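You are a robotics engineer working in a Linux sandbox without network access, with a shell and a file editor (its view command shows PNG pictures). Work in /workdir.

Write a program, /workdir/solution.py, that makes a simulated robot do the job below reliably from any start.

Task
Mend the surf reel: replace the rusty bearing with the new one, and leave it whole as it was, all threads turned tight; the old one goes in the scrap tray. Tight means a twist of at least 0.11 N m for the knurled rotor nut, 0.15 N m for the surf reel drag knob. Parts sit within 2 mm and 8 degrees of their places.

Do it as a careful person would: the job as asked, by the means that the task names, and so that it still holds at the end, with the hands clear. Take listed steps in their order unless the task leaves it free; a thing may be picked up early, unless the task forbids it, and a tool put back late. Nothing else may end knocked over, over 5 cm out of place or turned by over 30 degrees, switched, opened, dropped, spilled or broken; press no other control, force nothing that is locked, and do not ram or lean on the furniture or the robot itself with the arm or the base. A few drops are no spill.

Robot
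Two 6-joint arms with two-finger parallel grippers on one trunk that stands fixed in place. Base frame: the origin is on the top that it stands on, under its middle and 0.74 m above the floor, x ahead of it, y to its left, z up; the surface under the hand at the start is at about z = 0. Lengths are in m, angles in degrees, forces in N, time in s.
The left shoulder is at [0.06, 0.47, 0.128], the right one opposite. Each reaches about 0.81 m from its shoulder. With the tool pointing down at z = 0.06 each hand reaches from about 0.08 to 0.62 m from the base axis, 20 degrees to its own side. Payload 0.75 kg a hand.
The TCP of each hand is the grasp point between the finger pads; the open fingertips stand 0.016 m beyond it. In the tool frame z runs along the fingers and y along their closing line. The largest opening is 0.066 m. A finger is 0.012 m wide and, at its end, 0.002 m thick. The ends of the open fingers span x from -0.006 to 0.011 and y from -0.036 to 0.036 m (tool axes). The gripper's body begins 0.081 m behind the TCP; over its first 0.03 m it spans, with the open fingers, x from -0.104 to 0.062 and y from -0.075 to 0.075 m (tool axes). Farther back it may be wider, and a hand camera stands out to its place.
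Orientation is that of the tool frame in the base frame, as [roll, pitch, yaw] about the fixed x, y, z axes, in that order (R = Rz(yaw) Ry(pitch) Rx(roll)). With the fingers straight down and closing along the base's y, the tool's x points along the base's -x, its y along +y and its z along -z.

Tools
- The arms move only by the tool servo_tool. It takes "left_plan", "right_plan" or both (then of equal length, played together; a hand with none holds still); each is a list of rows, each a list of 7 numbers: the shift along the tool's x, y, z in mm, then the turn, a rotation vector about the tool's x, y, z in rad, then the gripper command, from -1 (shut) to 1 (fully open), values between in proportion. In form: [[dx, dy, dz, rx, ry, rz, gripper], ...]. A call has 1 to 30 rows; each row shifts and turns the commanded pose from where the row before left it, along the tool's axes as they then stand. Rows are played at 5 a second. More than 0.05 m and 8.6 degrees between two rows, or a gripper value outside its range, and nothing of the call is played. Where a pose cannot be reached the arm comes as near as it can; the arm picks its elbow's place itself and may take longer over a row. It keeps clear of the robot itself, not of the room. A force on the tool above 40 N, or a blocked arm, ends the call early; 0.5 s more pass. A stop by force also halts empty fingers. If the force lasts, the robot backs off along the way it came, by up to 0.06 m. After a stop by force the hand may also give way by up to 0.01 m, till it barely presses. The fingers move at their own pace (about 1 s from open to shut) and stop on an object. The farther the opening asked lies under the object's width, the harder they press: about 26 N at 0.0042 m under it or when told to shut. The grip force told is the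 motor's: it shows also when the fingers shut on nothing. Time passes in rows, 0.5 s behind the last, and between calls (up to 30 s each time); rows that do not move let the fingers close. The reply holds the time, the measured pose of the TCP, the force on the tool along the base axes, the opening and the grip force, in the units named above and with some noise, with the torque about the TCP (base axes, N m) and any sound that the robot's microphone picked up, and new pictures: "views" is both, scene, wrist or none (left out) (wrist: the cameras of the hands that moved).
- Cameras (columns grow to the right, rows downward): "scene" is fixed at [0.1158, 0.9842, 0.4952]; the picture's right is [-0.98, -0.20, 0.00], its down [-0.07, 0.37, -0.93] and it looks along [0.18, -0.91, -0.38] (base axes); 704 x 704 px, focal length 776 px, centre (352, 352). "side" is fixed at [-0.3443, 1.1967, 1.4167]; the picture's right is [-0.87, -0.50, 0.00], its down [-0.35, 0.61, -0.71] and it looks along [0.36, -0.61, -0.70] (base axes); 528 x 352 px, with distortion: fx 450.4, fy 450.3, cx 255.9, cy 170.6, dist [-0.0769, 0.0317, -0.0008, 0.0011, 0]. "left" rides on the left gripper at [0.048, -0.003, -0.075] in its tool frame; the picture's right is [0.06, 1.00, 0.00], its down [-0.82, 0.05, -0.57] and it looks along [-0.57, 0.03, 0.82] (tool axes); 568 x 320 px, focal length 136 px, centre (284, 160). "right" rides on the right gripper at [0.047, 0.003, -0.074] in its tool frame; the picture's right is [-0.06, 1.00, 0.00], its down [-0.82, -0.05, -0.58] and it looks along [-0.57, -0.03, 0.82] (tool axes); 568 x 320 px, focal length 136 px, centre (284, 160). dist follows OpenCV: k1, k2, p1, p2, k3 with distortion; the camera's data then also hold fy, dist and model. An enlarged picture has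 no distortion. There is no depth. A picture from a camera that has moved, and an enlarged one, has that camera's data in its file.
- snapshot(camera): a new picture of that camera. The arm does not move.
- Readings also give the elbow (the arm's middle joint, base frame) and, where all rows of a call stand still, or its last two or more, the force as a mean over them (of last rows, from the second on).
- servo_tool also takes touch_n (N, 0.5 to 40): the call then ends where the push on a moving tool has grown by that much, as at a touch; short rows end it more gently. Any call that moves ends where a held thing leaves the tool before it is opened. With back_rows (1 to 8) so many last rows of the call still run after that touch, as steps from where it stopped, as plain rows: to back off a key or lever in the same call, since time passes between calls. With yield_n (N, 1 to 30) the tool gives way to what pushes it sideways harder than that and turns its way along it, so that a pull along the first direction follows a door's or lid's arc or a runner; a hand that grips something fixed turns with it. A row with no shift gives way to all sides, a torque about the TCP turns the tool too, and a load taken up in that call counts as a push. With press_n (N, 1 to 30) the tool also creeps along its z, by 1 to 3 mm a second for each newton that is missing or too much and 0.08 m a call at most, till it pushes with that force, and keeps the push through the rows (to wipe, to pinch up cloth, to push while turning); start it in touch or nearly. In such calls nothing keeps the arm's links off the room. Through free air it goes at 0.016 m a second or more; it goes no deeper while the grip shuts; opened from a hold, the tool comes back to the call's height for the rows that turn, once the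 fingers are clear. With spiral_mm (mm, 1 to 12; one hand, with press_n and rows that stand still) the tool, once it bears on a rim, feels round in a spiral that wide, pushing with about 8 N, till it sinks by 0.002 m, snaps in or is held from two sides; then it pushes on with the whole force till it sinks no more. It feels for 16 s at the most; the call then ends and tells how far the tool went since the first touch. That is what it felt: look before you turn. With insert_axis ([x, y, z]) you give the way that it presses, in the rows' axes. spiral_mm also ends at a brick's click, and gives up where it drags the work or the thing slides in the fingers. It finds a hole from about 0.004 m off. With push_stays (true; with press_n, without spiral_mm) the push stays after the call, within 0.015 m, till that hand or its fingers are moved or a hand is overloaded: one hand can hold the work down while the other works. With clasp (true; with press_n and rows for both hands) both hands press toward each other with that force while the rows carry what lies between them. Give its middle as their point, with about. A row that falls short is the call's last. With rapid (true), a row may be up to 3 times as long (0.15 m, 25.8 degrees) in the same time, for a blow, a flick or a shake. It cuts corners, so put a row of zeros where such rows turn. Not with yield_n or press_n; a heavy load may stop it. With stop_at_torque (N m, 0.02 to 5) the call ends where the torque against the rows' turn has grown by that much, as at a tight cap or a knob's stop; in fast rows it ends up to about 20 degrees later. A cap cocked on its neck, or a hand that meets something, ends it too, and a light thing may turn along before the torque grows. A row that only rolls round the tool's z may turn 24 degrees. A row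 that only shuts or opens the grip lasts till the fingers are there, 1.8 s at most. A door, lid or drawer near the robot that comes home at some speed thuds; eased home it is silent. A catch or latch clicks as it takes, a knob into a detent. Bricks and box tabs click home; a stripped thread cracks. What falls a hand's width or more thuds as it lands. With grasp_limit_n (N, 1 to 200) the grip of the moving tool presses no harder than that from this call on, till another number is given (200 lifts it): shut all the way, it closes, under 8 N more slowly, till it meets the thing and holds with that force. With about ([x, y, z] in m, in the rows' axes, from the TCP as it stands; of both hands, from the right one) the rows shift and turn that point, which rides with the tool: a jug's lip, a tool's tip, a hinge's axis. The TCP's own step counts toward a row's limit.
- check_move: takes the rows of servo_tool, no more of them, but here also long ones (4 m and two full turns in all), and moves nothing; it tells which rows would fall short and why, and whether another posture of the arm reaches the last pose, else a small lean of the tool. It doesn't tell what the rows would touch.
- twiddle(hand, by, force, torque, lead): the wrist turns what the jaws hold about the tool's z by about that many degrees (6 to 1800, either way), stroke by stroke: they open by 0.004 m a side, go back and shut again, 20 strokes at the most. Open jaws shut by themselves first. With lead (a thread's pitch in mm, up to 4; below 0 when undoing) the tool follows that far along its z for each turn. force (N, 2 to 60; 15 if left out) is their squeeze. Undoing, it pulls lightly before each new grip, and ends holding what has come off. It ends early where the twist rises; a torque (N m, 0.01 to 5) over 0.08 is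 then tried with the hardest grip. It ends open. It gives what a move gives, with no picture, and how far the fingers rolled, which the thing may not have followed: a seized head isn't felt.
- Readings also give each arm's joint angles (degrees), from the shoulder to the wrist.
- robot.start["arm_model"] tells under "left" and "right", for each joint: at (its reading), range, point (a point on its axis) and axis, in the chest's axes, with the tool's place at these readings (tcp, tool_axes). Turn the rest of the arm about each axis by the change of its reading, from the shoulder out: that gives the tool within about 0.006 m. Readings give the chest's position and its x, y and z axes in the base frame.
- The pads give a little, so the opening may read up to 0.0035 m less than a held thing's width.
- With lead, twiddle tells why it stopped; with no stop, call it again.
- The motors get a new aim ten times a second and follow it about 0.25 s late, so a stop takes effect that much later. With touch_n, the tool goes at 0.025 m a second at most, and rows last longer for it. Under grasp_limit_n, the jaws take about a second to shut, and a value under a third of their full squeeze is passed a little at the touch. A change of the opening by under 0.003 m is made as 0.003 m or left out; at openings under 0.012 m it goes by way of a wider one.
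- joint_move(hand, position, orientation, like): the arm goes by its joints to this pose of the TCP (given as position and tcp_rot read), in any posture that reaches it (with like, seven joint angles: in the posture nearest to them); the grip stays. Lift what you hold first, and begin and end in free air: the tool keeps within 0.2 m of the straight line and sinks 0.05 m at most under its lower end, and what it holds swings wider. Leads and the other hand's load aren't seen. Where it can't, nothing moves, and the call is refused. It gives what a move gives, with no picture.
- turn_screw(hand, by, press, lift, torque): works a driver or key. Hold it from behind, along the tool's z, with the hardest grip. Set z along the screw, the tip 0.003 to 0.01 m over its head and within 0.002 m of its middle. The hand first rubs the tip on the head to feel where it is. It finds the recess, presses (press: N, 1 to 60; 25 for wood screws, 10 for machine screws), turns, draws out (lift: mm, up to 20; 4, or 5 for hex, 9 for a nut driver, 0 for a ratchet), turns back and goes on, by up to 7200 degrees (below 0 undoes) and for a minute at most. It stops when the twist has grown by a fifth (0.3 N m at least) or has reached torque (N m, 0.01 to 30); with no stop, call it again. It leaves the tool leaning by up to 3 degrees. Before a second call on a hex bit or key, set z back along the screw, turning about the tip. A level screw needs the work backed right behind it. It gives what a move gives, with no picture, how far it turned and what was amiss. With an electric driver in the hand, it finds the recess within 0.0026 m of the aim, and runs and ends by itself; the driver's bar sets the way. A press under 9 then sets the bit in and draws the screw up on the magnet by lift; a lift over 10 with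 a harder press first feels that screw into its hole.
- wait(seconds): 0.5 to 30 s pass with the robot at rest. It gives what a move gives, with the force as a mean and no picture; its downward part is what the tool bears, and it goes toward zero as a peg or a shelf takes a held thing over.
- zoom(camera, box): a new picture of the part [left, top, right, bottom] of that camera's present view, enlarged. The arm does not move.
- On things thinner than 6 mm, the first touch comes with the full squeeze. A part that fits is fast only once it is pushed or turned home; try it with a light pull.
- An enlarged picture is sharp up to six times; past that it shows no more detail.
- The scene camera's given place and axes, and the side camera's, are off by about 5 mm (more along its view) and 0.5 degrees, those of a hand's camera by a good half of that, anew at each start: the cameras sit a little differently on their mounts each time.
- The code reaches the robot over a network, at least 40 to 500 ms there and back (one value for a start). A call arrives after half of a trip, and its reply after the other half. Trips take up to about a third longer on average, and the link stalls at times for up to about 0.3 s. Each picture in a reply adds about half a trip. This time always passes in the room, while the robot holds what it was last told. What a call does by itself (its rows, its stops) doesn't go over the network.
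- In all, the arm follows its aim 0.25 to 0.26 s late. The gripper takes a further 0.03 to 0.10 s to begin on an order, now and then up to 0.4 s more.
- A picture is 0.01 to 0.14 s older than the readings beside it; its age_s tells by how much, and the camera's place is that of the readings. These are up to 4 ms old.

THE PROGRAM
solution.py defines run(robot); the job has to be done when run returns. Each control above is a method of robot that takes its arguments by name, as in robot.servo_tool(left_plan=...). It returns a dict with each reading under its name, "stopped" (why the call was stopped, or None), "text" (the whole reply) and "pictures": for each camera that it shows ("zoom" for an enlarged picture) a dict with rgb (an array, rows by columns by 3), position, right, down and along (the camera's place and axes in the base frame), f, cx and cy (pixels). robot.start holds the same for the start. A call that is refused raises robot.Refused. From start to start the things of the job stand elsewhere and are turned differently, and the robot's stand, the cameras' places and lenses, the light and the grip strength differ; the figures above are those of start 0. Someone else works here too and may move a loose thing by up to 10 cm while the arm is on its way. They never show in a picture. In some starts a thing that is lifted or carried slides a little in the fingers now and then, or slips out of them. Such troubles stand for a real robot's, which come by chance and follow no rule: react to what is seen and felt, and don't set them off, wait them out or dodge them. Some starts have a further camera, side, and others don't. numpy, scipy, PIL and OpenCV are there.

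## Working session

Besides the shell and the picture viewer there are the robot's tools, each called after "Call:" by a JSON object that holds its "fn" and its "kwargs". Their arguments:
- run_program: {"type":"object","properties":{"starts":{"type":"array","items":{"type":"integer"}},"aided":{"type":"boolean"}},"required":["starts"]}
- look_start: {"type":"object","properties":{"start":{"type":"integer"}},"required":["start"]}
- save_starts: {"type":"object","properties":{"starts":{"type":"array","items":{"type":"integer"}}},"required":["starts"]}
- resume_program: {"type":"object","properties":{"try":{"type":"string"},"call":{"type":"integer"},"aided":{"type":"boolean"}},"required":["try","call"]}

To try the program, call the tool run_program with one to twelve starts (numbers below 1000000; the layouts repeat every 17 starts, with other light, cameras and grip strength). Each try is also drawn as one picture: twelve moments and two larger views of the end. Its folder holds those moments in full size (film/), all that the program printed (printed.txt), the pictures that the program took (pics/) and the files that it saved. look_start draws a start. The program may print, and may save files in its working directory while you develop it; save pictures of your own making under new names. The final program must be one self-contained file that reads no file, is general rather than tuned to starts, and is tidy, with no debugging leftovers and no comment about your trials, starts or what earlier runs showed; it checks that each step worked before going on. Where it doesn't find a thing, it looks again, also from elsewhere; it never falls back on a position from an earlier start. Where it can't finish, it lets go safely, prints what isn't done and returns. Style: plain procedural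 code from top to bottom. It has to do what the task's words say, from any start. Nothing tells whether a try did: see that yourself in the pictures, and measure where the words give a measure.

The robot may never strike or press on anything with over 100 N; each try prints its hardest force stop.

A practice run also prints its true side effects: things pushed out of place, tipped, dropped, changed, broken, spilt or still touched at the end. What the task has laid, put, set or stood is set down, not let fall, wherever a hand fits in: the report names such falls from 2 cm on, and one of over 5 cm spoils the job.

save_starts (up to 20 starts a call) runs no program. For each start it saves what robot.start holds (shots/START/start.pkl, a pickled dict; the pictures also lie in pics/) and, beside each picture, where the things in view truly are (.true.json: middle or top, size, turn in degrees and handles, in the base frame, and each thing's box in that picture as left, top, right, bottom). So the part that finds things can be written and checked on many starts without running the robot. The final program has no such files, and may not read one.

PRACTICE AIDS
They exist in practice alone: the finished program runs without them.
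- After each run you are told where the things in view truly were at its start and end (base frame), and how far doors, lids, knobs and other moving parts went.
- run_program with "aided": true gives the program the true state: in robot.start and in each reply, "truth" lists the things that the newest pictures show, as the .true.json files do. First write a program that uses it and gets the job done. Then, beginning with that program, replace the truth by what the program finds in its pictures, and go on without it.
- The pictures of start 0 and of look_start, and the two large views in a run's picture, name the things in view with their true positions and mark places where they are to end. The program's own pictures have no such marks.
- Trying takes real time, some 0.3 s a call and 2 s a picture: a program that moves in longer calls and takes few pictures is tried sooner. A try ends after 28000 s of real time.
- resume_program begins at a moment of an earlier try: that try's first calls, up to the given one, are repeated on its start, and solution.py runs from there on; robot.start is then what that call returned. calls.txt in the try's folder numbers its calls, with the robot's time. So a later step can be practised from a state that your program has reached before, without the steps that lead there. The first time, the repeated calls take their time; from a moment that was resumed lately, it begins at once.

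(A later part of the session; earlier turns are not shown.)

```bash
cd /workdir && cat src/c_see.py src/d_stand.py
```

```text
# ---------------------------------------------------------------- pictures

RED, BLUE, GREY = np.array([1.0, 0, 0]), np.array([0, 0, 1.0]), np.ones(3) / 3
GREEN = np.array([0, 1.0, 0])
TINTS = {   # least and most of log(red / green) and log(blue / green)
    'wood': ((0.12, -0.60), (0.46, -0.18)), 'grey': ((-0.2, -0.23), (0.23, 0.2)), 'blue': ((-9, 0.25), (-0.2, 9)),
    'red': ((0.45, -0.2), (9, 9)), 'brass': ((-9, -9), (9, -0.62))}


def camera_pose(picture):
    axes = np.c_[picture['right'], picture['down'], picture['along']]
    return frame(picture['position'], Rotation.from_matrix(axes).as_matrix())


def view_of(hand, picture):
    """A picture of the hand's camera with the camera's true pose."""
    joints = solve(hand, camera_pose(picture) @ inverse(hand.told_mount), hand.joints)
    joints = hand.joints if joints is None else joints
    tool = forward(hand, joints + hand.offsets)[0]
    return SimpleNamespace(
        rgb=cv2.GaussianBlur(np.asarray(picture['rgb'], np.float32), (0, 0), 0.8), joints=joints, tool=tool,
        pose=tool @ hand.mount, f=picture['f'], centre=np.array([picture['cx'], picture['cy']]) - 0.5)


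def project(view, points, pose=None):
    local = carry(inverse(view.pose if pose is None else pose), points)
    return view.centre + view.f * local[..., :2] / np.maximum(local[..., 2:], 0.005)


def look(hand, points=None, margin=5):
    """A new picture, enlarged round the points if there are any."""
    if points is None:
        return keep(hand, view_of(hand, hand.robot.snapshot(camera=hand.name)['pictures'][hand.name]))
    whole = hand.first_picture
    size = np.array(whole['rgb'].shape[1::-1])
    pixels = project(SimpleNamespace(pose=tool_pose(hand) @ hand.mount, f=whole['f'],
                                     centre=np.array([whole['cx'], whole['cy']])), points)
    low, high = np.clip(pixels.min(0) - margin, 0, size), np.clip(pixels.max(0) + margin, 0, size)
    half = size / 2 * np.clip(((high - low) / size).max(), 1 / 6, 1)
    middle = np.clip((low + high) / 2, half, size - half)
    box = [int(round(v)) for v in (*(middle - half), *(middle + half))]
    return keep(hand, view_of(hand, hand.robot.zoom(camera=hand.name, box=box)['pictures']['zoom']))


def colours(view, pixels):
    """Colours at the pixels, NaN outside the picture."""
    flat = np.clip(pixels, -9999, 9999).astype(np.float32).reshape(-1, 2)
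    grid = np.resize(flat, (len(flat) // 1024 + 1, 1024, 2))
    found = cv2.remap(view.rgb, grid, None, cv2.INTER_LINEAR, borderValue=(np.nan,) * 3)
    return found.reshape(-1, 3)[:len(flat)].reshape(*pixels.shape[:-1], 3)


def tinted(rgb, tint):
    logs = np.log(rgb + 8)
    shade = logs[..., ::2] - logs[..., 1:2]
    return ((shade > TINTS[tint][0]) & (shade < TINTS[tint][1])).all(-1)


def woodiness(rgb):
    return (rgb[..., 0] - rgb[..., 2]) / (rgb[..., 0] + rgb[..., 2] + 12)


def plan_view(view, middle, half, step):
    """The picture redrawn on the level plane through middle: rows along x, columns along y."""
    ticks = np.arange(-round(half / step), round(half / step) + 1) * step
    points = np.stack(np.meshgrid(ticks, ticks, [0.0], indexing='ij'), -1)[:, :, 0] + middle
    return colours(view, project(view, points)), points


def edge(points, along, rising, channel):
    """Rows of an outline: a point, the edge's direction, the side where the channel is brighter, the channel."""
    return np.hstack(np.broadcast_arrays(np.asarray(points, float), along, rising, channel))


def ring_edge(middle, radius, count, sign, channel):
    """A level circle; sign 1 where it is brighter outside."""
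    outward = circle(count)
    return edge(middle + radius * outward, np.cross(UP, outward), sign * outward, channel)


def edge_pixels(view, outline, camera):
    points = outline[:, :3]
    pixels = project(view, points, camera)
    along = project(view, points + 1e-5 * outline[:, 3:6], camera) - pixels
    normals = along[:, ::-1] * [-1, 1] / (np.linalg.norm(along, axis=1)[:, None] + 1e-12)
    rising = project(view, points + 1e-5 * outline[:, 6:9], camera) - pixels
    return pixels, normals * np.sign((rising * normals).sum(1))[:, None]


def nearest_edges(view, outline, pixels, normals, reach):
    """For each outline point, the distance along its normal to the best edge, and whether there is one."""
    steps = np.arange(-reach - 1, reach + 1.01, 0.5)
    profile = colours(view, pixels[:, None] + steps[:, None] * normals[:, None])
    profile = (profile * outline[:, None, 9:]).sum(2)
    slope, steps = np.nan_to_num(profile[:, 2:] - profile[:, :-2], nan=-999), steps[1:-1]
    best = np.clip((slope * np.exp(-0.5 * (steps / reach) ** 2)).argmax(1), 1, len(steps) - 2)
    before, peak, after = (slope[np.arange(len(best)), best + k] for k in (-1, 0, 1))
    found = (peak > 3) & (peak >= before) & (peak >= after) & (before > -999) & (after > -999)
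    return steps[best] + 0.25 * np.clip((before - after) / (before - 2 * peak + after - 1e-9), -2, 2), found


def fit_outline(view, outline, camera_at, spread, reaches, start=None, slack=1.0):
    """Fit the parameters of camera_at(parameters), the camera's pose in the outline's frame, to the edges.

    spread is how far each parameter is expected to lie from zero. Gives the parameters, which outline
    points lie on an edge, and the covariance of the parameters.
    """
    spread = np.array(spread, float)
    values = np.zeros(len(spread)) if start is None else start / spread
    for reach in reaches:
        pixels, normals = edge_pixels(view, outline, camera_at(values * spread))
        distance, found = nearest_edges(view, outline, pixels, normals, reach)
        slopes = np.transpose([((project(view, outline[:, :3], camera_at((values + step) * spread)) - pixels)
                                * normals).sum(1) / 1e-3 for step in np.eye(len(spread)) * 1e-3])
        change = np.zeros(len(spread))
        for scale in np.geomspace(reach, max(reach / 8, 0.5), 8):
            weights = found / (1 + ((distance - slopes @ change) / scale) ** 2) ** 2 / max(scale, 1) ** 2
            normal = slopes.T @ (weights[:, None] * slopes) + np.eye(len(spread))
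            change = np.linalg.solve(normal, slopes.T @ (weights * distance) - values)
        values = values + change
    return values * spread, found & (np.abs(distance - slopes @ change) < slack), np.linalg.inv(normal) * np.outer(spread, spread)


def contrast(view, outline, pixels, normals, reach):
    """How well edges stand at the pixels, for any number of leading axes."""
    sides = [(colours(view, pixels + k * reach * normals) * outline[:, 9:]).sum(-1) for k in (1, -1)]
    return np.tanh(np.nan_to_num(sides[0] - sides[1]) / 25).mean(-1)


def finger_outline(width):
    edges = []
    for side in (-1, 1):
        near = np.array([8.34 * MM, side * (width / 2 - 0.13 * MM), TIP])
        for start, way, lengths, rising in (
                (near + [0, side * 2.13 * MM, 0], [0.21, side * 0.417, -1], np.linspace(1, 14, 14), [1, 0, 0]),
                (near, [-1, 0, 0], np.linspace(1.2, 8.6, 10), [0, -side, 0]),
                (near - [9.82 * MM, 0, 0], [-0.357, side * 0.1, -1], np.linspace(1.5, 30, 14), [0, -side, 0])):
            edges.append(edge(start + np.outer(lengths * MM, way), way, rising, GREY))
    return np.vstack(edges)


def calibrate_mount(hand):
    """Find how the camera sits on the gripper from the outline of the open fingers."""
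    outline = finger_outline(hand.width)
    view = look(hand, carry(tool_pose(hand), outline[:, :3]), 16)
    pixels, normals = edge_pixels(view, outline, hand.told_mount)
    shifts = np.array(list(itertools.product(range(-10, 11), range(-10, 11), range(-10, 11, 2)))) * MM
    scores = contrast(view, outline, project(view, outline[:, :3] - shifts[:, None], hand.told_mount), normals, 4)
    step, good, _ = fit_outline(view, outline, lambda s: nudged(hand.told_mount, s), [4 * MM] * 3 + [0.004] * 3,
                                (6, 4, 3, 3), np.r_[shifts[scores.argmax()], 0, 0, 0])
    log('mount', hand.name, (step[:3] / MM).round(1), np.degrees(step[3:]).round(2), good.mean().round(2))  # DEV
    draw(view, outline, nudged(hand.told_mount, step), good, 'mount')  # DEV
    hand.mount = nudged(hand.told_mount, step)
    return good.mean() > 0.7


# ---------------------------------------------------------------- the stand

PLATE = np.array([[-43.7, -45.1], [146.7, -45.1], [146.7, 45.1], [-43.7, 45.1]]) * MM    # the shaft stands at the origin
PLATE_TOP = 7.1 * MM
SCREWS = np.array([[x, y, 9] for x in (-34.7, 137.7) for y in (-36.1, 36.1)]) * MM
OFFSET_SPREAD = np.radians([0.6, 0.8, 0.8, 2.5, 2.5, 2.0])


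def plate_outline(eye):
    edges = [ring_edge(screw, 4.35 * MM, 12, -1, BLUE) for screw in SCREWS]
    for start, end in zip(PLATE, np.roll(PLATE, -1, 0)):
        along = np.r_[end - start, 0] / np.linalg.norm(end - start)
        outward = np.cross(along, UP)
        start = np.r_[start, 0 if (eye[:2] - start) @ outward[:2] > 0 else PLATE_TOP]
        lengths = np.arange(3 * MM, np.linalg.norm(end - start[:2]) - 2 * MM, 4.5 * MM)
        edges.append(edge(start + np.outer(lengths, along), along, outward, RED - BLUE))
    return np.vstack(edges)


def reel_top_outline():
    return np.vstack([ring_edge(163.5 * MM * UP, 28.93 * MM, 40, -1, BLUE), ring_edge(165 * MM * UP, 23.65 * MM, 40, 1, BLUE),
                      ring_edge(167.7 * MM * UP, 16.35 * MM, 30, -1, BLUE)])


def match_plate(view, middle, yaws):
    """Pose of the plate in the plan view of a camera whose tilt is not yet known."""
    rgb, points = plan_view(view, np.r_[middle[:2], PLATE_TOP], 0.22, 2 * MM)
    wood = np.nan_to_num(np.clip((woodiness(rgb) - 0.16) / 0.06, -1, 1)).astype(np.float32)
    ticks = np.arange(-82, 83) * 2 * MM
    grid = np.stack(np.meshgrid(ticks, ticks, indexing='ij'), -1)
    best = (-np.inf, None)
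    for yaw in yaws:
        outside = (np.abs(grid @ yawed(yaw)[:2, :2] - PLATE.mean(0)) - np.ptp(PLATE, axis=0) / 2).max(-1)
        pattern = (np.clip(outside / (2 * MM), -1, 1) * (np.abs(outside) < 12 * MM)).astype(np.float32)
        scores = cv2.matchTemplate(wood, pattern, cv2.TM_CCORR) / np.abs(pattern).sum()
        row, column = np.unravel_index(scores.argmax(), scores.shape)
        if scores.max() > best[0]:
            best = scores.max(), frame(points[row + 82, column + 82] * [1, 1, 0], yawed(yaw))
    log('plate match', round(float(best[0]), 2), best[1][:2, 3], heading(best[1][:3, 0]))  # DEV
    return best[1]


def fit_stand(view, camera, tops, reaches):
    """The camera's pose in the stand's frame and its covariance, or None if the stand isn't seen well."""
    plate = plate_outline(camera[:3, 3])
    outline = np.vstack([plate] + tops)
    step, good, covariance = fit_outline(view, outline, lambda s: nudged(camera, s),
                                         [reaches[0] * MM] * 3 + [reaches[0] * 0.004] * 3, reaches)
    draw(view, outline, nudged(camera, step), good, 'stand')  # DEV
    log('stand fit', view.n, good[:48].sum(), good[48:len(plate)].sum(), good[len(plate):].sum(), (step[:3] / MM).round(1), np.degrees(step[3:]).round(2))  # DEV
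    return (nudged(camera, step), covariance) if good[:len(plate)].sum() >= 45 else None


def stand_box(stand, top):
    return carry(stand, np.r_[np.c_[PLATE, np.zeros(4)], top * UP + 0.03 * circle(8)])


def first_sight(hand, rough, yaws, tops):
    """A view of the stand and the camera's pose in the stand's frame, from a rough place alone."""
    view = look(hand, stand_box(rough, 0.165), 22)
    camera = inverse(match_plate(view, rough[:3, 3], yaws)) @ view.pose
    fitted = fit_stand(view, camera, [], (10, 8, 6, 4, 3, 3))
    if fitted and tops:
        fitted = fit_stand(view, fitted[0], tops, (6, 4, 3, 3))
    return view, fitted and fitted[0]


def place_stand(hand, view, camera):
    """The stand's pose in the base frame that needs the least joint offsets to explain the view."""
    seen = forward(hand, view.joints)[0] @ hand.mount @ inverse(camera)
    values = np.r_[np.zeros(6), seen[:2, 3], np.radians(heading(seen[:3, 0]))]
    for _ in range(4):
        stand = frame([*values[6:8], 0], turned(values[8] * UP))
        wanted = stand @ camera @ inverse(hand.mount)
        pose, jacobian, _ = forward(hand, view.joints + values[:6])
        slide = np.c_[np.eye(6)[:, :2], np.r_[np.cross(UP, wanted[:3, 3] - stand[:3, 3]), UP]]
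        weight = 1 / np.array([2 * MM] * 3 + [0.002] * 3)
        rows = np.r_[np.c_[jacobian, -slide] * weight[:, None], np.eye(9)[:6] / OFFSET_SPREAD[:, None]]
        values += np.linalg.lstsq(rows, np.r_[gap(pose, wanted) * weight, -values[:6] / OFFSET_SPREAD], rcond=None)[0]
    return frame([*values[6:8], 0], turned(values[8] * UP))


def adopt(hand, view, camera):
    """Correct the hand's joint offsets so that the view's camera has this pose in the base frame."""
    joints = solve(hand, camera @ inverse(hand.mount), view.joints + hand.offsets)
    if joints is None:
        return False
    hand.offsets, hand.located = joints - view.joints, True
    view.pose, view.tool = camera, camera @ inverse(hand.mount)
    return True


def locate(hand, stand, tops, top=0.165):
    """Correct the hand's pose by a new look at the stand."""
    view = look(hand, stand_box(stand, top))
    fitted = fit_stand(view, inverse(stand) @ view.pose, tops, (8, 5, 3, 3))
    return view if fitted and adopt(hand, view, stand @ fitted[0]) else None
```

```bash
cd /workdir && cat src/e_parts.py src/dev.py 2>/dev/null || cat dev.py; cat lib.py
```

```text
# ---------------------------------------------------------------- the parts

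SHAFT_TOP, PINION_TOP = 168 * MM, 137 * MM
BAIL_HEIGHT = 58 * MM    # over the rotor's foot


def new_part(name, tint, face, rings, tight=0.0, **sizes):
    """Sizes are in mm, heights from the part's foot.

    face: radius and height of a circle that has the tint. rings: round edges as radius, height, height of the
    foot of the wall under them, 1 or -1 as the channel is brighter outside or inside, and the channel.
    seat: the foot's height on the reel; loose: the same where it comes off its thread. hold: the fingertips'
    height on the part; ahead: its axis before the TCP; width: what the opening reads when it is held.
    """
    sizes = {key: value * MM for key, value in {'pitch': 0, 'loose': 0, **sizes}.items()}
    return SimpleNamespace(name=name, tint=tint, face=np.array(face) * MM, tight=tight, place=None, yaw=None,
                           rings=[(*(np.array(ring[:3]) * MM), *ring[3:]) for ring in rings], **sizes)


def reel_parts():
    brass, ruby = 0.5 * RED - BLUE, 0.75 * RED - GREEN
    bearing = dict(seat=81, height=9, radius=12, width=22.6, opening=34, ahead=1.2)
    return SimpleNamespace(
        knob=new_part('drag knob', 'grey', (12, 7.7), [(16.34, 7.7, 7.7, -1, GREY)], tight=0.15, pitch=1, loose=164.4,
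                      seat=160, height=18, radius=20, hold=11, width=6, opening=46, ahead=0.7),
        spool=new_part('spool', 'grey', (14, 41.8), [(19.9, 41.8, 41.8, 1, GREY), (28.93, 46, 46, -1, BLUE)],
                       seat=117.5, height=48, radius=30, hold=37.5, width=56, opening=66, ahead=2),
        washer=new_part('shim washer', 'red', (6.6, 3.9), [(9.6, 3.9, 0, -1, ruby), (3.6, 3.9, 0, 1, ruby)],
                        seat=137, height=4, radius=10, hold=-0.5, width=17.7, opening=30, ahead=3.2),
        nut=new_part('rotor nut', 'brass', (8.8, 10), [(12.4, 9.2, 0.8, -1, brass)], tight=0.11, pitch=1.25, loose=132,
                     seat=124, height=10, radius=13, hold=3, width=23.7, opening=34, ahead=0.7),
        rotor=new_part('rotor', 'grey', (15, 41.4), [(22.7, 41.4, 41.4, -1, RED)],
                       seat=82, height=64, radius=56, hold=27, width=46.8, opening=55, ahead=2.5),
        old=new_part('rusty bearing', 'grey', (8.9, 8.7), [(10.4, 8.7, 8.7, 1, RED - BLUE), (7.4, 8.7, 8.7, -1, RED - BLUE)],
                     hold=0.7, **bearing),
        new=new_part('new bearing', 'blue', (9, 8.7), [(10.5, 8.7, 8.7, 1, RED - BLUE), (7.5, 8.7, 8.7, -1, RED - BLUE)],
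                     hold=1.8, **bearing))


def ring_heights(ring, outward, eye):
    """A ring's edge shows at the foot of its wall where the wall faces the eye."""
    radius, top, foot, sign, _ = ring
    return np.where(sign * (eye @ outward.T - radius) < 0, foot, top)


def likeness(view, part, places):
    """How much the picture looks like the part standing at each of the places, from 0 to 1."""
    outward = circle(16)
    face = places[:, None] + part.face[0] * outward + part.face[1] * UP
    scores = tinted(colours(view, project(view, face)), part.tint).mean(1)
    likely = scores > 0.3
    steps = []
    for ring in part.rings:
        radius, _, _, sign, channel = ring
        rim = places[likely, None] + ring_heights(ring, outward, view.pose[:3, 3] - places[likely])[..., None] * UP
        outer, inner = (colours(view, project(view, rim + (radius + side * 1.3 * MM) * outward)) @ channel for side in (1, -1))
        steps.append(np.tanh(np.nan_to_num(sign * (outer - inner)) / 25).mean(1))
    scores[likely] *= np.mean(steps, 0) if likely.any() else 0
    return scores * likely


def fit_part(view, part, place, depth, pivot=None):
    """The part's foot, its tilt about the pivot axis and the share of its rings that is seen there."""
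    outward, outline = circle(48), []
    for ring in part.rings:
        outline.append(ring_edge(np.zeros(3), ring[0], 48, *ring[3:]))
        outline[-1][:, 2] = ring_heights(ring, outward, view.pose[:3, 3] - place)
    outline = np.vstack(outline)
    top = part.face[1] * UP
    pivot = np.zeros(3) if pivot is None else pivot

    def pose(step):
        return frame(place + top + step[:3], turned(step[3] * pivot)) @ frame(-top)

    scale = view.f * MM / carry(inverse(view.pose), place + top)[2]    # pixels in a mm
    step, good, _ = fit_outline(view, outline, lambda s: inverse(pose(s)) @ view.pose, [3 * MM, 3 * MM, depth, 0.03],
                                np.maximum(scale * np.array([1.8, 1.2, 0.7, 0.5]), 3), slack=max(1, 0.25 * scale))
    draw(view, outline, inverse(pose(step)) @ view.pose, good, part.name.split()[-1])  # DEV
    return pose(step)[:3, 3], np.degrees(step[3]), good.mean()


def grid_round(middle, radius, step, heights=(0.0,)):
    ticks = np.arange(-round(radius / step), round(radius / step) + 1) * step
    places = np.stack(np.meshgrid(ticks, ticks, heights), -1).reshape(-1, 3)
    return middle + places[np.linalg.norm(places[:, :2], axis=1) <= radius + 1e-6]


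def around(part, place, margin=0.0):
    """Points that a picture of the part has to show."""
    return place + part.face[1] * UP + (part.radius + margin) * circle(8)


def measure(view, part, places, depth=3 * MM, pivot=None, least=0.45):
    """Where among the places the part stands, and its tilt; None if it isn't there."""
    scores = likeness(view, part, places)
    if scores.max() < 0.45 * least:
        log('no', part.name, getattr(view, 'n', 0), scores.max().round(2))  # DEV
        return None
    place, tilt, share = fit_part(view, part, places[scores.argmax()], depth, pivot)
    log('measure', part.name, getattr(view, 'n', 0), 'like %.2f share %.2f' % (scores.max(), share), (place / MM).round(1), round(tilt, 1))  # DEV
    return SimpleNamespace(place=place, tilt=tilt) if share >= least else None


def wing_heading(view, place):
    """The direction of the knob's wing, the darkest line across it."""
    angles = np.arange(0, 180, 1.0)
    lines = np.array([[along, across, 17] for along in np.linspace(-14, 14, 15) for across in (-1, 0, 1)]) * MM
    points = place + np.array([lines @ yawed(angle).T for angle in angles])
    shade = np.nanmean(np.log(colours(view, project(view, points)) @ GREY + 8), 1)
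    return heading(np.maximum(shade.min() + 0.35 * np.ptp(shade) - shade, 0) @ circle(180)) / 2


def bail_heading(view, place):
    """The direction from the rotor's axis to the middle of its gold bail, or None."""
    outward = circle(180)
    points = place + BAIL_HEIGHT * UP + np.arange(40, 58, 0.6)[None, :, None] * MM * outward[:, None]
    gold = tinted(colours(view, project(view, points)), 'brass').sum(1) >= 2
    under = np.array([np.roll(gold, 38 - middle)[:77].sum() for middle in range(180)])
    log('bail', under.max(), gold.sum(), round(heading((under == under.max()) @ outward), 1))  # DEV
    return heading((under == under.max()) @ outward) if under.max() > 45 else None


# DEV helpers
import pickle, os
np.set_printoptions(precision=4, suppress=True, linewidth=170)
DEV = SimpleNamespace(n=0, robot=None, clock=0, views=[])
def log(*a):
    print(*a, flush=True)
def keep(hand, view):
    DEV.n += 1; view.n = DEV.n
    if DEV.robot is not None:
        os.makedirs('views', exist_ok=True)
        d = dict(view.__dict__); d['rgb'] = np.round(view.rgb).astype(np.uint8); d.update(hand=hand.name, width=hand.width, mount=hand.mount, offsets=hand.offsets)
        pickle.dump(d, open('views/%03d.pkl' % DEV.n, 'wb'))
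    return view
def draw(view, outline, camera, good, tag):
    im = np.ascontiguousarray(view.rgb[:, :, ::-1]).astype(np.uint8)
    for u, g in zip(project(view, outline[:, :3], camera), good):
        if np.abs(u).max() < 5000: cv2.circle(im, tuple(int(k) for k in u * 16), 12, (0, 255, 0) if g else (0, 0, 255), -1, cv2.LINE_AA, 4)
    os.makedirs('fits', exist_ok=True); cv2.imwrite('fits/%03d_%s.jpg' % (getattr(view, 'n', 0), tag), im)
def truth(reply, name):
    T = reply['truth']; T = T['things'] if isinstance(T, dict) else T
    return next((t for t in T if t['name'] == name), None)
def show(tag, hand):
    r = hand.reply; h = hand.name; T = tool_pose(hand)
    log(tag, 't', r['clock'], 'p', (T[:3, 3] / MM).round(1), 'tilt', np.degrees(T[:2, 2]).round(1), 'yaw', round(heading(T[:3, 1]) - 90, 1), 'F', r[h + '_wrist_force'], 'T', r[h + '_ft_torque'], 'w', r[h + '_grip_width'], r[h + '_finger_force'], r['stopped'] or '', extra(r))
def extra(r):
    return [l for l in r['text'].split('\n') if not l.startswith(('left_', 'right_', 'clock', 'chest', 'left joints', 'right joints'))]
def save_state(name, **k):
    def strip(v):
        return SimpleNamespace(**{a: b for a, b in v.__dict__.items() if a not in ('robot', 'reply')}) if hasattr(v, 'robot') else v
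    pickle.dump({a: strip(b) for a, b in k.items()}, open(name + '.pkl', 'wb'))
def load_state(robot, path):
    d = pickle.load(open('/workdir/runs/' + path + '.pkl', 'rb'))
    for v in d.values():
        if hasattr(v, 'told_mount'):
            v.robot = robot; note(v, robot.start)
    return d
def scene_zoom(robot, point, half=0.06, camera='scene'):
    c = DEV.scene; d = np.array(point) - c['position']; z = d @ c['along']
    u, v, k = c['cx'] + c['f'] * (d @ c['right']) / z, c['cy'] + c['f'] * (d @ c['down']) / z, c['f'] * half / z
    return robot.zoom(camera='scene', box=[int(max(0, u - k)), int(max(0, v - k)), int(min(704, u + k)), int(min(704, v + k))])


def tr(robot,stand,names,z=.17,half=.04):
    zz=scene_zoom(robot,carry(stand,[0,0,z]),half)
    for n in names:
        t=truth(zz,n); log('   ',n,t and (t['centre'],t['size'],t['yaw'],t['tilt'],t['foot_top_z']))
    return zz
def resume(robot,path,start):
    DEV.robot=robot; DEV.scene=pickle.load(open('/workdir/shots/%d/start.pkl'%start,'rb'))['pictures']['scene']
    d=load_state(robot,path)
    for v in d.values():
        if hasattr(v,'told_mount') and not hasattr(v,'first_picture'): v.first_picture=pickle.load(open('/workdir/shots/%d/start.pkl'%start,'rb'))['pictures'][v.name]
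    return d
def go(h,g,stride=.035,**k):
    move(h,g,stride); settle(h,g,**k)
def alltruth(zz):
    for t in zz['truth']:
        if t.get('centre') and t['centre'][1]<.5: log('     T',t['name'],t.get('centre'),t.get('size'),t.get('yaw'),t.get('tilt'),t.get('foot_top_z'))
def roll0(h,deg,rise=0,step=24,**o):
    n=int(np.ceil(abs(deg)/step))
    return play(h,[[0,0,-rise/MM/n,0,0,np.radians(deg/n),h.grip]]*n,**o)
def putdown0(h,spot,z,width,yaw=0):
    go(h,frame(spot+[0,0,.23],downward(yaw)),across=2*MM,height=4*MM)
    go(h,frame(spot+[0,0,z+.012],downward(yaw)),across=1*MM)
    for dz in (.006,.003,.001,-.001,-.003,-.005):
        move(h,frame(spot+[0,0,z+dz],downward(yaw)),.004,rest=2); show('down',h)
        if h.reply[h.name+'_wrist_force'][2]>5: break
    set_width(h,width); move(h,frame(spot+[0,0,z+.03],downward(yaw)),.01); look(h,spot+.03*circle(8))
    go(h,frame(spot+[0,0,.23],downward(yaw)),across=2*MM,height=4*MM)
# offline access to the library
import glob
for f in ['src/a_base.py','src/dev.py']+sorted(glob.glob('/workdir/src/[b-y]_*.py')):
    exec(compile(open('/workdir/'+f if not f.startswith('/') else f).read(),f,'exec'))
def loadview(p):
    d=pickle.load(open(p,'rb')); d['rgb']=d['rgb'].astype(np.float32); return SimpleNamespace(**d)
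def picview(p):
    return SimpleNamespace(rgb=np.asarray(p['rgb'],np.float32),pose=camera_pose(p),f=p['f'],centre=np.array([p['cx'],p['cy']])-.5)
def bgr(v,s=1):
    return cv2.resize(np.ascontiguousarray(np.clip(np.nan_to_num(v[:,:,::-1]),0,255).astype(np.uint8)),None,fx=s,fy=s,interpolation=cv2.INTER_CUBIC)
```

```bash
cd /workdir && cat xh.py; cat x5.py
```

```text
def park(h):
    move(h, frame([0.3, np.sign(h.pivots[0,1])*0.47, 0.33], downward(0)))
def begin(robot):
    DEV.robot=robot; DEV.scene=robot.start['pictures']['scene']
    R, L = new_hand(robot,'right'), new_hand(robot,'left')
    c=np.array(truth(robot.start,'surf reel spool')['centre'])*[1,1,0]
    h,o=(R,L) if c[1]<0 else (L,R)
    park(o); note(h,o.reply); calibrate_mount(h)
    g=frame(c+[0,0,.25],downward(0)); move(h,g); settle(h,g,2*MM,4*MM)
    view,cam=first_sight(h,frame(c),range(-12,13,3),[reel_top_outline()])
    stand=place_stand(h,view,cam); adopt(h,view,stand@cam); log('stand',stand[:3,3],heading(stand[:3,0]),np.degrees(h.offsets).round(2))
    return h,o,stand
K,S,W,N,R,B='surf reel drag knob','surf reel spool','red shim washer','knurled rotor nut','reel rotor','rusty bearing'
def grab(h,lo,hi):
    set_width(h,0); show('grab',h)
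    if not lo<h.width<hi: raise GiveUp('bad width')
def tug(h):
    before,sent,way=tool_pose(h),h.sent,h.way
    move(h,shifted(before,6*MM*UP),2*MM,rest=2); show('tug',h)
    if tool_pose(h)[2,3]-before[2,3]>3.5*MM: return True
    h.way=way; command(h,[sent]); return False
def lift(h,z):
    T=tool_pose(h); g=shifted(T,(z-T[2,3])*UP); move(h,g,4*MM); show('lifted',h)
def unscrew(h,stand,stroke,pitch,open_w,lo,hi,first,name):
    for k in range(30):
        grab(h,lo,hi); roll(h,-stroke,-pitch*stroke/360)
        if k>=first:
            tr(h.robot,stand,[name,R],z=.14,half=.04)
            if tug(h): log('OFF after',(k+1)*stroke); return
        set_width(h,open_w); roll(h,stroke)
import time
def fetch(h,spot,z,open_w,lo,hi,yaw,r,top):
    set_width(h,open_w)
    spot=np.array([*spot,0])
    for zz in (.245,z+.07,z+.03):
        go(h,frame(spot+[0,0,zz],downward(yaw)),across=1*MM,height=3*MM); v=look(h,spot+top*UP+(r+.01)*circle(8)); log('view',v.n,'hover',zz)
    go(h,frame(spot+[0,0,z],downward(yaw)),.006,height=.8*MM); show('at part',h)
    grab(h,lo,hi); move(h,shifted(tool_pose(h),.02*UP),.005); move(h,frame(spot+[0,0,.245],downward(yaw)))
    v=look(h,carry(tool_pose(h),[0,0,z-top]+(r+.004)*circle(8))); log('view',v.n,'in hand')
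def down(h,at,zs,name,stand):
    for z in zs:
        move(h,at(z),.004,rest=2); show('down %s'%z,h)
        if tool_pose(h)[2,3]>z*MM+3*MM:
            log('BLOCKED'); tr(h.robot,stand,[name],z=.14,half=.05); return False
        if z==zs[0]: settle(h,at(z))
    tr(h.robot,stand,[name],z=.13,half=.06); return True
def screw(h,stand,name,stroke,pitch,open_w,lo,hi,seat,limit):
    for k in range(20):
        if tool_pose(h)[2,3]<0: break
        try:
            roll(h,stroke,pitch*stroke/360,stop_at_torque=.08); show('stroke %d'%k,h)
        except Setback as e:
            show('STOP %d'%k,h); tr(h.robot,stand,[name,R,S],z=.14,half=.05)
            for j in range(25):
                if h.joints[5]>np.radians(165):
                    set_width(h,open_w); roll(h,-150); grab(h,lo,hi)
                roll(h,8); play(h,still(h,2)); show('  step j6 %.1f'%np.degrees(h.joints[5]),h)
                if abs(h.reply[h.name+'_ft_torque'][2])>limit:
                    tr(h.robot,stand,[name,R,S],z=.14,half=.05); set_width(h,open_w); show('released',h); return
        set_width(h,open_w); tr(h.robot,stand,[name,R,S],z=.14,half=.05); roll(h,-stroke); grab(h,lo,hi)

def wig(h,dz):
    a=np.radians(23); rows=[]
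    for s in (1,-1,-1,1): rows+=[[0,0,-dz/4,0,0,0,h.grip],[0,0,0,0,0,s*a,h.grip]]
    h.sent=solve(h,forward(h,h.sent)[0]@frame([0,0,-dz*MM]),h.sent); play(h,rows)
NB='new bearing'
def park(h):
    move(h, frame([0.3, np.sign(h.pivots[0,1])*0.47, 0.33], downward(0)))
def begin(robot):
    DEV.robot=robot; DEV.scene=robot.start['pictures']['scene']
    R, L = new_hand(robot,'right'), new_hand(robot,'left')
    c=np.array(truth(robot.start,'surf reel spool')['centre'])*[1,1,0]
    h,o=(R,L) if c[1]<0 else (L,R)
    park(o); note(h,o.reply); calibrate_mount(h)
    g=frame(c+[0,0,.25],downward(0)); move(h,g); settle(h,g,2*MM,4*MM)
    view,cam=first_sight(h,frame(c),range(-12,13,3),[reel_top_outline()])
    stand=place_stand(h,view,cam); adopt(h,view,stand@cam); log('stand',stand[:3,3],heading(stand[:3,0]),np.degrees(h.offsets).round(2))
    return h,o,stand
K,S,W,N,R,B='surf reel drag knob','surf reel spool','red shim washer','knurled rotor nut','reel rotor','rusty bearing'
def grab(h,lo,hi):
    set_width(h,0); show('grab',h)
    if not lo<h.width<hi: raise GiveUp('bad width')
def tug(h):
    before,sent,way=tool_pose(h),h.sent,h.way
    move(h,shifted(before,6*MM*UP),2*MM,rest=2); show('tug',h)
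    if tool_pose(h)[2,3]-before[2,3]>3.5*MM: return True
    h.way=way; command(h,[sent]); return False
def lift(h,z):
    T=tool_pose(h); g=shifted(T,(z-T[2,3])*UP); move(h,g,4*MM); show('lifted',h)
def unscrew(h,stand,stroke,pitch,open_w,lo,hi,first,name):
    for k in range(30):
        grab(h,lo,hi); roll(h,-stroke,-pitch*stroke/360)
        if k>=first:
            tr(h.robot,stand,[name,R],z=.14,half=.04)
            if tug(h): log('OFF after',(k+1)*stroke); return
        set_width(h,open_w); roll(h,stroke)
import time
def fetch(h,spot,z,open_w,lo,hi,yaw,r,top):
    set_width(h,open_w)
    spot=np.array([*spot,0])
    for zz in (.245,z+.07,z+.03):
        go(h,frame(spot+[0,0,zz],downward(yaw)),across=1*MM,height=3*MM); v=look(h,spot+top*UP+(r+.01)*circle(8)); log('view',v.n,'hover',zz)
    go(h,frame(spot+[0,0,z],downward(yaw)),.006,height=.8*MM); show('at part',h)
    grab(h,lo,hi); move(h,shifted(tool_pose(h),.02*UP),.005); move(h,frame(spot+[0,0,.245],downward(yaw)))
    v=look(h,carry(tool_pose(h),[0,0,z-top]+(r+.004)*circle(8))); log('view',v.n,'in hand')
def down(h,at,zs,name,stand):
    for z in zs:
        move(h,at(z),.004,rest=2); show('down %s'%z,h)
        if tool_pose(h)[2,3]>z*MM+3*MM:
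            log('BLOCKED'); tr(h.robot,stand,[name],z=.14,half=.05); return False
        if z==zs[0]: settle(h,at(z))
    tr(h.robot,stand,[name],z=.13,half=.06); return True
def screw(h,stand,name,stroke,pitch,open_w,lo,hi,seat,limit):
    for k in range(20):
        if tool_pose(h)[2,3]<0: break
        try:
            roll(h,stroke,pitch*stroke/360,stop_at_torque=.08); show('stroke %d'%k,h)
        except Setback as e:
            show('STOP %d'%k,h); tr(h.robot,stand,[name,R,S],z=.14,half=.05)
            for j in range(25):
                if h.joints[5]>np.radians(165):
                    set_width(h,open_w); roll(h,-150); grab(h,lo,hi)
                roll(h,8); play(h,still(h,2)); show('  step j6 %.1f'%np.degrees(h.joints[5]),h)
                if abs(h.reply[h.name+'_ft_torque'][2])>limit:
                    tr(h.robot,stand,[name,R,S],z=.14,half=.05); set_width(h,open_w); show('released',h); return
        set_width(h,open_w); tr(h.robot,stand,[name,R,S],z=.14,half=.05); roll(h,-stroke); grab(h,lo,hi)

def wig(h,dz):
    a=np.radians(23); rows=[]
    for s in (1,-1,-1,1): rows+=[[0,0,-dz/4,0,0,0,h.grip],[0,0,0,0,0,s*a,h.grip]]
    h.sent=solve(h,forward(h,h.sent)[0]@frame([0,0,-dz*MM]),h.sent); play(h,rows)
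NB='new bearing'

def run(robot):
    t0=time.time()
    d=resume(robot,'014_start1/s7',1); h,stand=d['h'],d['stand']; DEV.n=100
    at=lambda p,yaw,x=0: stand@frame(np.array(p)*MM,downward(yaw))@frame([-x*MM,0,0])
    set_width(h,.034); go(h,at((0,0,200),90)); locate(h,stand,[])
    go(h,at((0,0,110),90,1),.01); go(h,at((0,0,98.5),90,1),.004,height=.7*MM)
    grab(h,.021,.026)
    while tool_pose(h)[2,3]<.156: wig(h,6); show('pull',h)
    move(h,at((0,0,245),90,1),.006); v=look(h,carry(tool_pose(h),[0,0,.009]+.016*circle(8))); log('view',v.n,'in hand')
    try: putdown0(h,np.array([.21,-.34,0]),.017,.036,0)
    except Setback: move(h,frame([.21,-.34,.245],downward(0)))
    set_width(h,.036)
    nb=np.array([.483,-.168,0]); lean=yawed(-45)@turned([0,np.radians(25),0])@downward(0)
    go(h,frame(nb+[0,0,.22],downward(0)),across=2*MM,height=4*MM); v=look(h,nb+.05*circle(8)); log('view',v.n)
    g=frame(nb+[0,0,.0025],lean)@frame([-.002,0,-.016])
    go(h,shifted(g,[0,0,.15]),across=2*MM,height=4*MM); v=look(h,nb+.03*circle(8)); log('view',v.n)
    go(h,g@frame([0,0,-.03]),.02); v=look(h,nb+.02*circle(8)); log('view',v.n)
    go(h,g,.006); show('at nb',h); look(h,nb+.02*circle(8)); grab(h,.021,.026)
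    move(h,shifted(g,[0,0,.16]),.02); look(h,carry(tool_pose(h),[0,0,.009]+.016*circle(8)))
    g=shifted(g,[-.02,-.13,0]); move(h,shifted(g,[0,0,.16])); go(h,shifted(g,[0,0,.01]),.02)
    for dz in (.003,0,-.002,-.004,-.006):
        move(h,shifted(g,[0,0,dz]),.004,rest=2); show('down',h)
        if h.reply[h.name+'_wrist_force'][2]>5: break
    set_width(h,.04); move(h,shifted(g,[0,0,.1]),.02)
    t=truth(look(h) and h.robot.snapshot(camera='right'),NB); log(t)
    fetch(h,(t['centre'][0]+.0015,t['centre'][1]+.0005),.018,.036,.021,.026,0,.012,.009)
    go(h,at((0,0,200),90,1)); locate(h,stand,[]); 
    down(h,lambda z:at((0,0,z),90,1),[192,180,160,155,150,146,140],NB,stand)
    for k in range(14):
        wig(h,-6); show('push',h)
        if h.reply['right_wrist_force'][2]>14: break
    tr(robot,stand,[NB],z=.1,half=.04); relax(h)
    set_width(h,.034); move(h,at((0,0,245),90,1),.01); tr(robot,stand,[NB],z=.11,half=.04); log('real',time.time()-t0)
    fetch(h,(.28,-.52),.042,.056,.04,.05,90,.04,.042)
    go(h,at((0,0,225),90,2)); locate(h,stand,[])
    down(h,lambda z:at((0,0,z),90,2),[218,205,190,175,168,150,130,126,124,122],R,stand)
    set_width(h,.054); move(h,at((0,0,245),90,2),.01); tr(robot,stand,[R],z=.11,half=.06)
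    fetch(h,(.38,-.53),.019,.036,.021,.026,0,.0125,.01)
    go(h,at((0,0,200),90)); locate(h,stand,[])
    down(h,lambda z:at((0,0,z),90),[193,182,162,157,154,152,150],N,stand)
    save_state('s8',h=h,stand=stand)
    screw(h,stand,N,180,1.25*MM,.033,.021,.026,.144,.22)
    lift(h,.245); log('real',time.time()-t0)
    fetch(h,(.38,-.47),.0165,.032,.016,.021,0,.0095,.004)
    go(h,at((0,0,200),90,3)); locate(h,stand,[])
    down(h,lambda z:at((0,0,z),90,3),[190,182,175,160,155,153,151],W,stand)
    set_width(h,.03); move(h,at((0,0,245),90,3),.01); tr(robot,stand,[W],z=.14,half=.03)
    fetch(h,(.30,-.40),.054,.066,.054,.06,0,.03,.047)
    go(h,at((0,0,230),90,1)); locate(h,stand,[])
    down(h,lambda z:at((0,0,z),90,1),[226,205,196,190,175,172,170,168],S,stand)
    set_width(h,.066); move(h,at((0,0,245),90,1),.01); tr(robot,stand,[S],z=.14,half=.05)
    fetch(h,(.38,-.40),.0275,.03,.004,.009,0,.02,.008)
    go(h,at((0,0,205),90)); locate(h,stand,[])
    down(h,lambda z:at((0,0,z),90),[200,196,193,191,189],K,stand)
    save_state('s9',h=h,stand=stand)
    screw(h,stand,K,180,1*MM,.048,.004,.009,.187,.26)
    lift(h,.245); alltruth(tr(robot,stand,[],z=.12,half=.1)); log('real',time.time()-t0)
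```

View /workdir/start0/pics/000_scene.png

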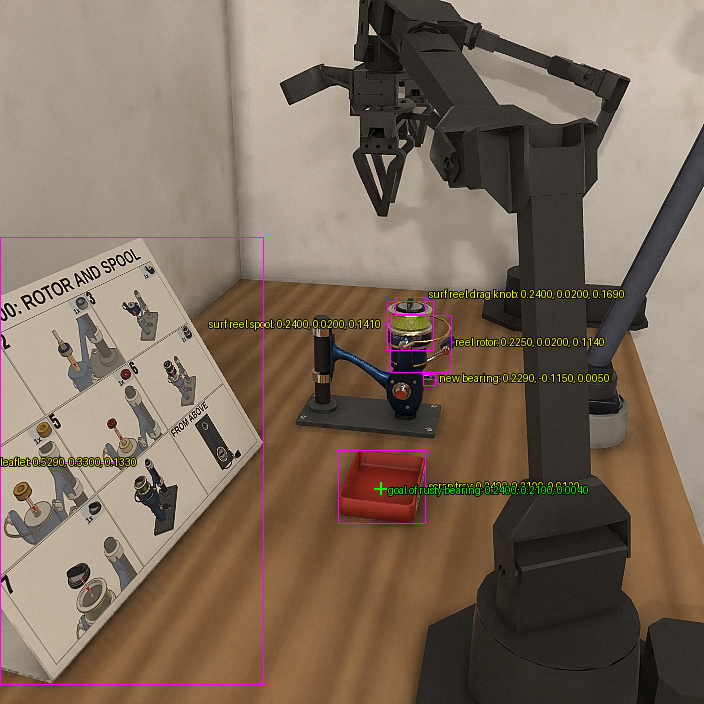

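```bash
cd /workdir && ls runs runs/014_start1 runs/014_start1/views | head -120; cat x3.py; nproc; free -g
```

```text
runs:
002_start1
003_start1
004_start4
005_start6
006_start0
006_start11
006_start4
006_start5
006_start7
006_start9
007_start1
008_start1
009_start1
010_start1
011_start1
012_start1
013_start1
014_start1
015_start0
016_start1
017_start1
018_start1
019_start1
020_start1
021_start1
022_start1
023_start1
024_start1
025_start1
026_start1

runs/014_start1:
calls.txt
film
film.png
fits
pics
printed.txt
s7.pkl
solution.py
views

runs/014_start1/views:
001.pkl
002.pkl
003.pkl
004.pkl
005.pkl
006.pkl
007.pkl
008.pkl
009.pkl
010.pkl
011.pkl
012.pkl
013.pkl
014.pkl
015.pkl
016.pkl
017.pkl
018.pkl
019.pkl
020.pkl
021.pkl
022.pkl
023.pkl
024.pkl
025.pkl
exec(open('/workdir/x1.py').read().split('def run(')[0])
K,S,W,N,R,B='surf reel drag knob','surf reel spool','red shim washer','knurled rotor nut','reel rotor','rusty bearing'
def grab(h,lo,hi):
    set_width(h,0); show('grab',h)
    if not lo<h.width<hi: raise GiveUp('bad width')
def tug(h):
    before,sent,way=tool_pose(h),h.sent,h.way
    move(h,shifted(before,6*MM*UP),2*MM,rest=2); show('tug',h)
    if tool_pose(h)[2,3]-before[2,3]>3.5*MM: return True
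    h.way=way; command(h,[sent]); return False
def lift(h,z):
    T=tool_pose(h); g=shifted(T,(z-T[2,3])*UP); move(h,g,4*MM); show('lifted',h)
def unscrew(h,stand,stroke,pitch,open_w,lo,hi,first,name):
    for k in range(30):
        grab(h,lo,hi); roll(h,-stroke,-pitch*stroke/360)
        if k>=first:
            tr(h.robot,stand,[name,R],z=.14,half=.04)
            if tug(h): log('OFF after',(k+1)*stroke); return
        set_width(h,open_w); roll(h,stroke)
def run(robot):
    h,o,stand=begin(robot)
    at=lambda p,yaw,x=0: stand@frame(np.array(p)*MM,downward(yaw))@frame([-x*MM,0,0])
    set_width(h,.046); go(h,at((0,0,205),-90)); locate(h,stand,[reel_top_outline()]); go(h,at((0,0,187),-90),.005,height=1*MM)
    unscrew(h,stand,180,1*MM,.048,.004,.009,6,K); lift(h,.22)
    putdown0(h,np.array([.38,-.40,0]),.027,.03)
    set_width(h,.066); go(h,at((0,0,200),90)); locate(h,stand,[reel_top_outline()[:80]]); go(h,at((0,0,171),90,1),.005,height=1*MM)
    grab(h,.054,.06); look(h,carry(stand,.165*UP+.03*circle(8))); lift(h,.235); putdown0(h,np.array([.30,-.40,0]),.054,.066)
    set_width(h,.03); go(h,at((0,0,200),90)); locate(h,stand,[]); go(h,at((0,0,153.5),90,3),.005,height=.7*MM)
    grab(h,.016,.02); look(h,carry(stand,.14*UP+.015*circle(8))); lift(h,.2); putdown0(h,np.array([.38,-.47,0]),.0165,.035)
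    set_width(h,.033); go(h,at((0,0,200),-90)); locate(h,stand,[]); go(h,at((0,0,144),-90),.005,height=.7*MM)
    unscrew(h,stand,180,1.25*MM,.033,.022,.026,13,N); lift(h,.2); tr(robot,stand,[],z=.135,half=.025)
    putdown0(h,np.array([.38,-.53,0]),.019,.04)
    set_width(h,.054)
    for yaw in (0,90):
        go(h,at((0,0,200),yaw)); locate(h,stand,[]); look(h,carry(stand,np.r_[.12*UP+.02*circle(8),[[0,0,.17]]]))
    yaw=90+truth(tr(robot,stand,[R]),R)['yaw']+90
    go(h,at((0,0,150),yaw,2),.01); go(h,at((0,0,125),yaw,2),.005); show('at rotor',h)
    grab(h,.035,.05); tr(robot,stand,[R],z=.12,half=.06); look(h,carry(stand,.124*UP+.03*circle(8)))
    for z in (.14,.17,.225):
        lift(h,z); tr(robot,stand,[R],z=.13,half=.07)
    look(h)
    putdown0(h,np.array([.28,-.52,0]),.043,.06,90)
    go(h,at((0,0,200),0)); alltruth(tr(robot,stand,[],z=.125,half=.06)); tr(robot,stand,[],z=.09,half=.02); tr(robot,stand,[],z=.135,half=.02);  tr(robot,stand,[],z=.16,half=.015)
    for yaw in (-90,0,90):
        go(h,at((0,0,200),yaw)); locate(h,stand,[]); look(h,carry(stand,np.r_[.09*UP+.02*circle(8),[[0,0,.17]]]))
    save_state('s7',h=h,stand=stand)
2
               total        used        free      shared  buff/cache   available
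Mem:               3           0           3           0           0           3
Swap:              0           0           0
```

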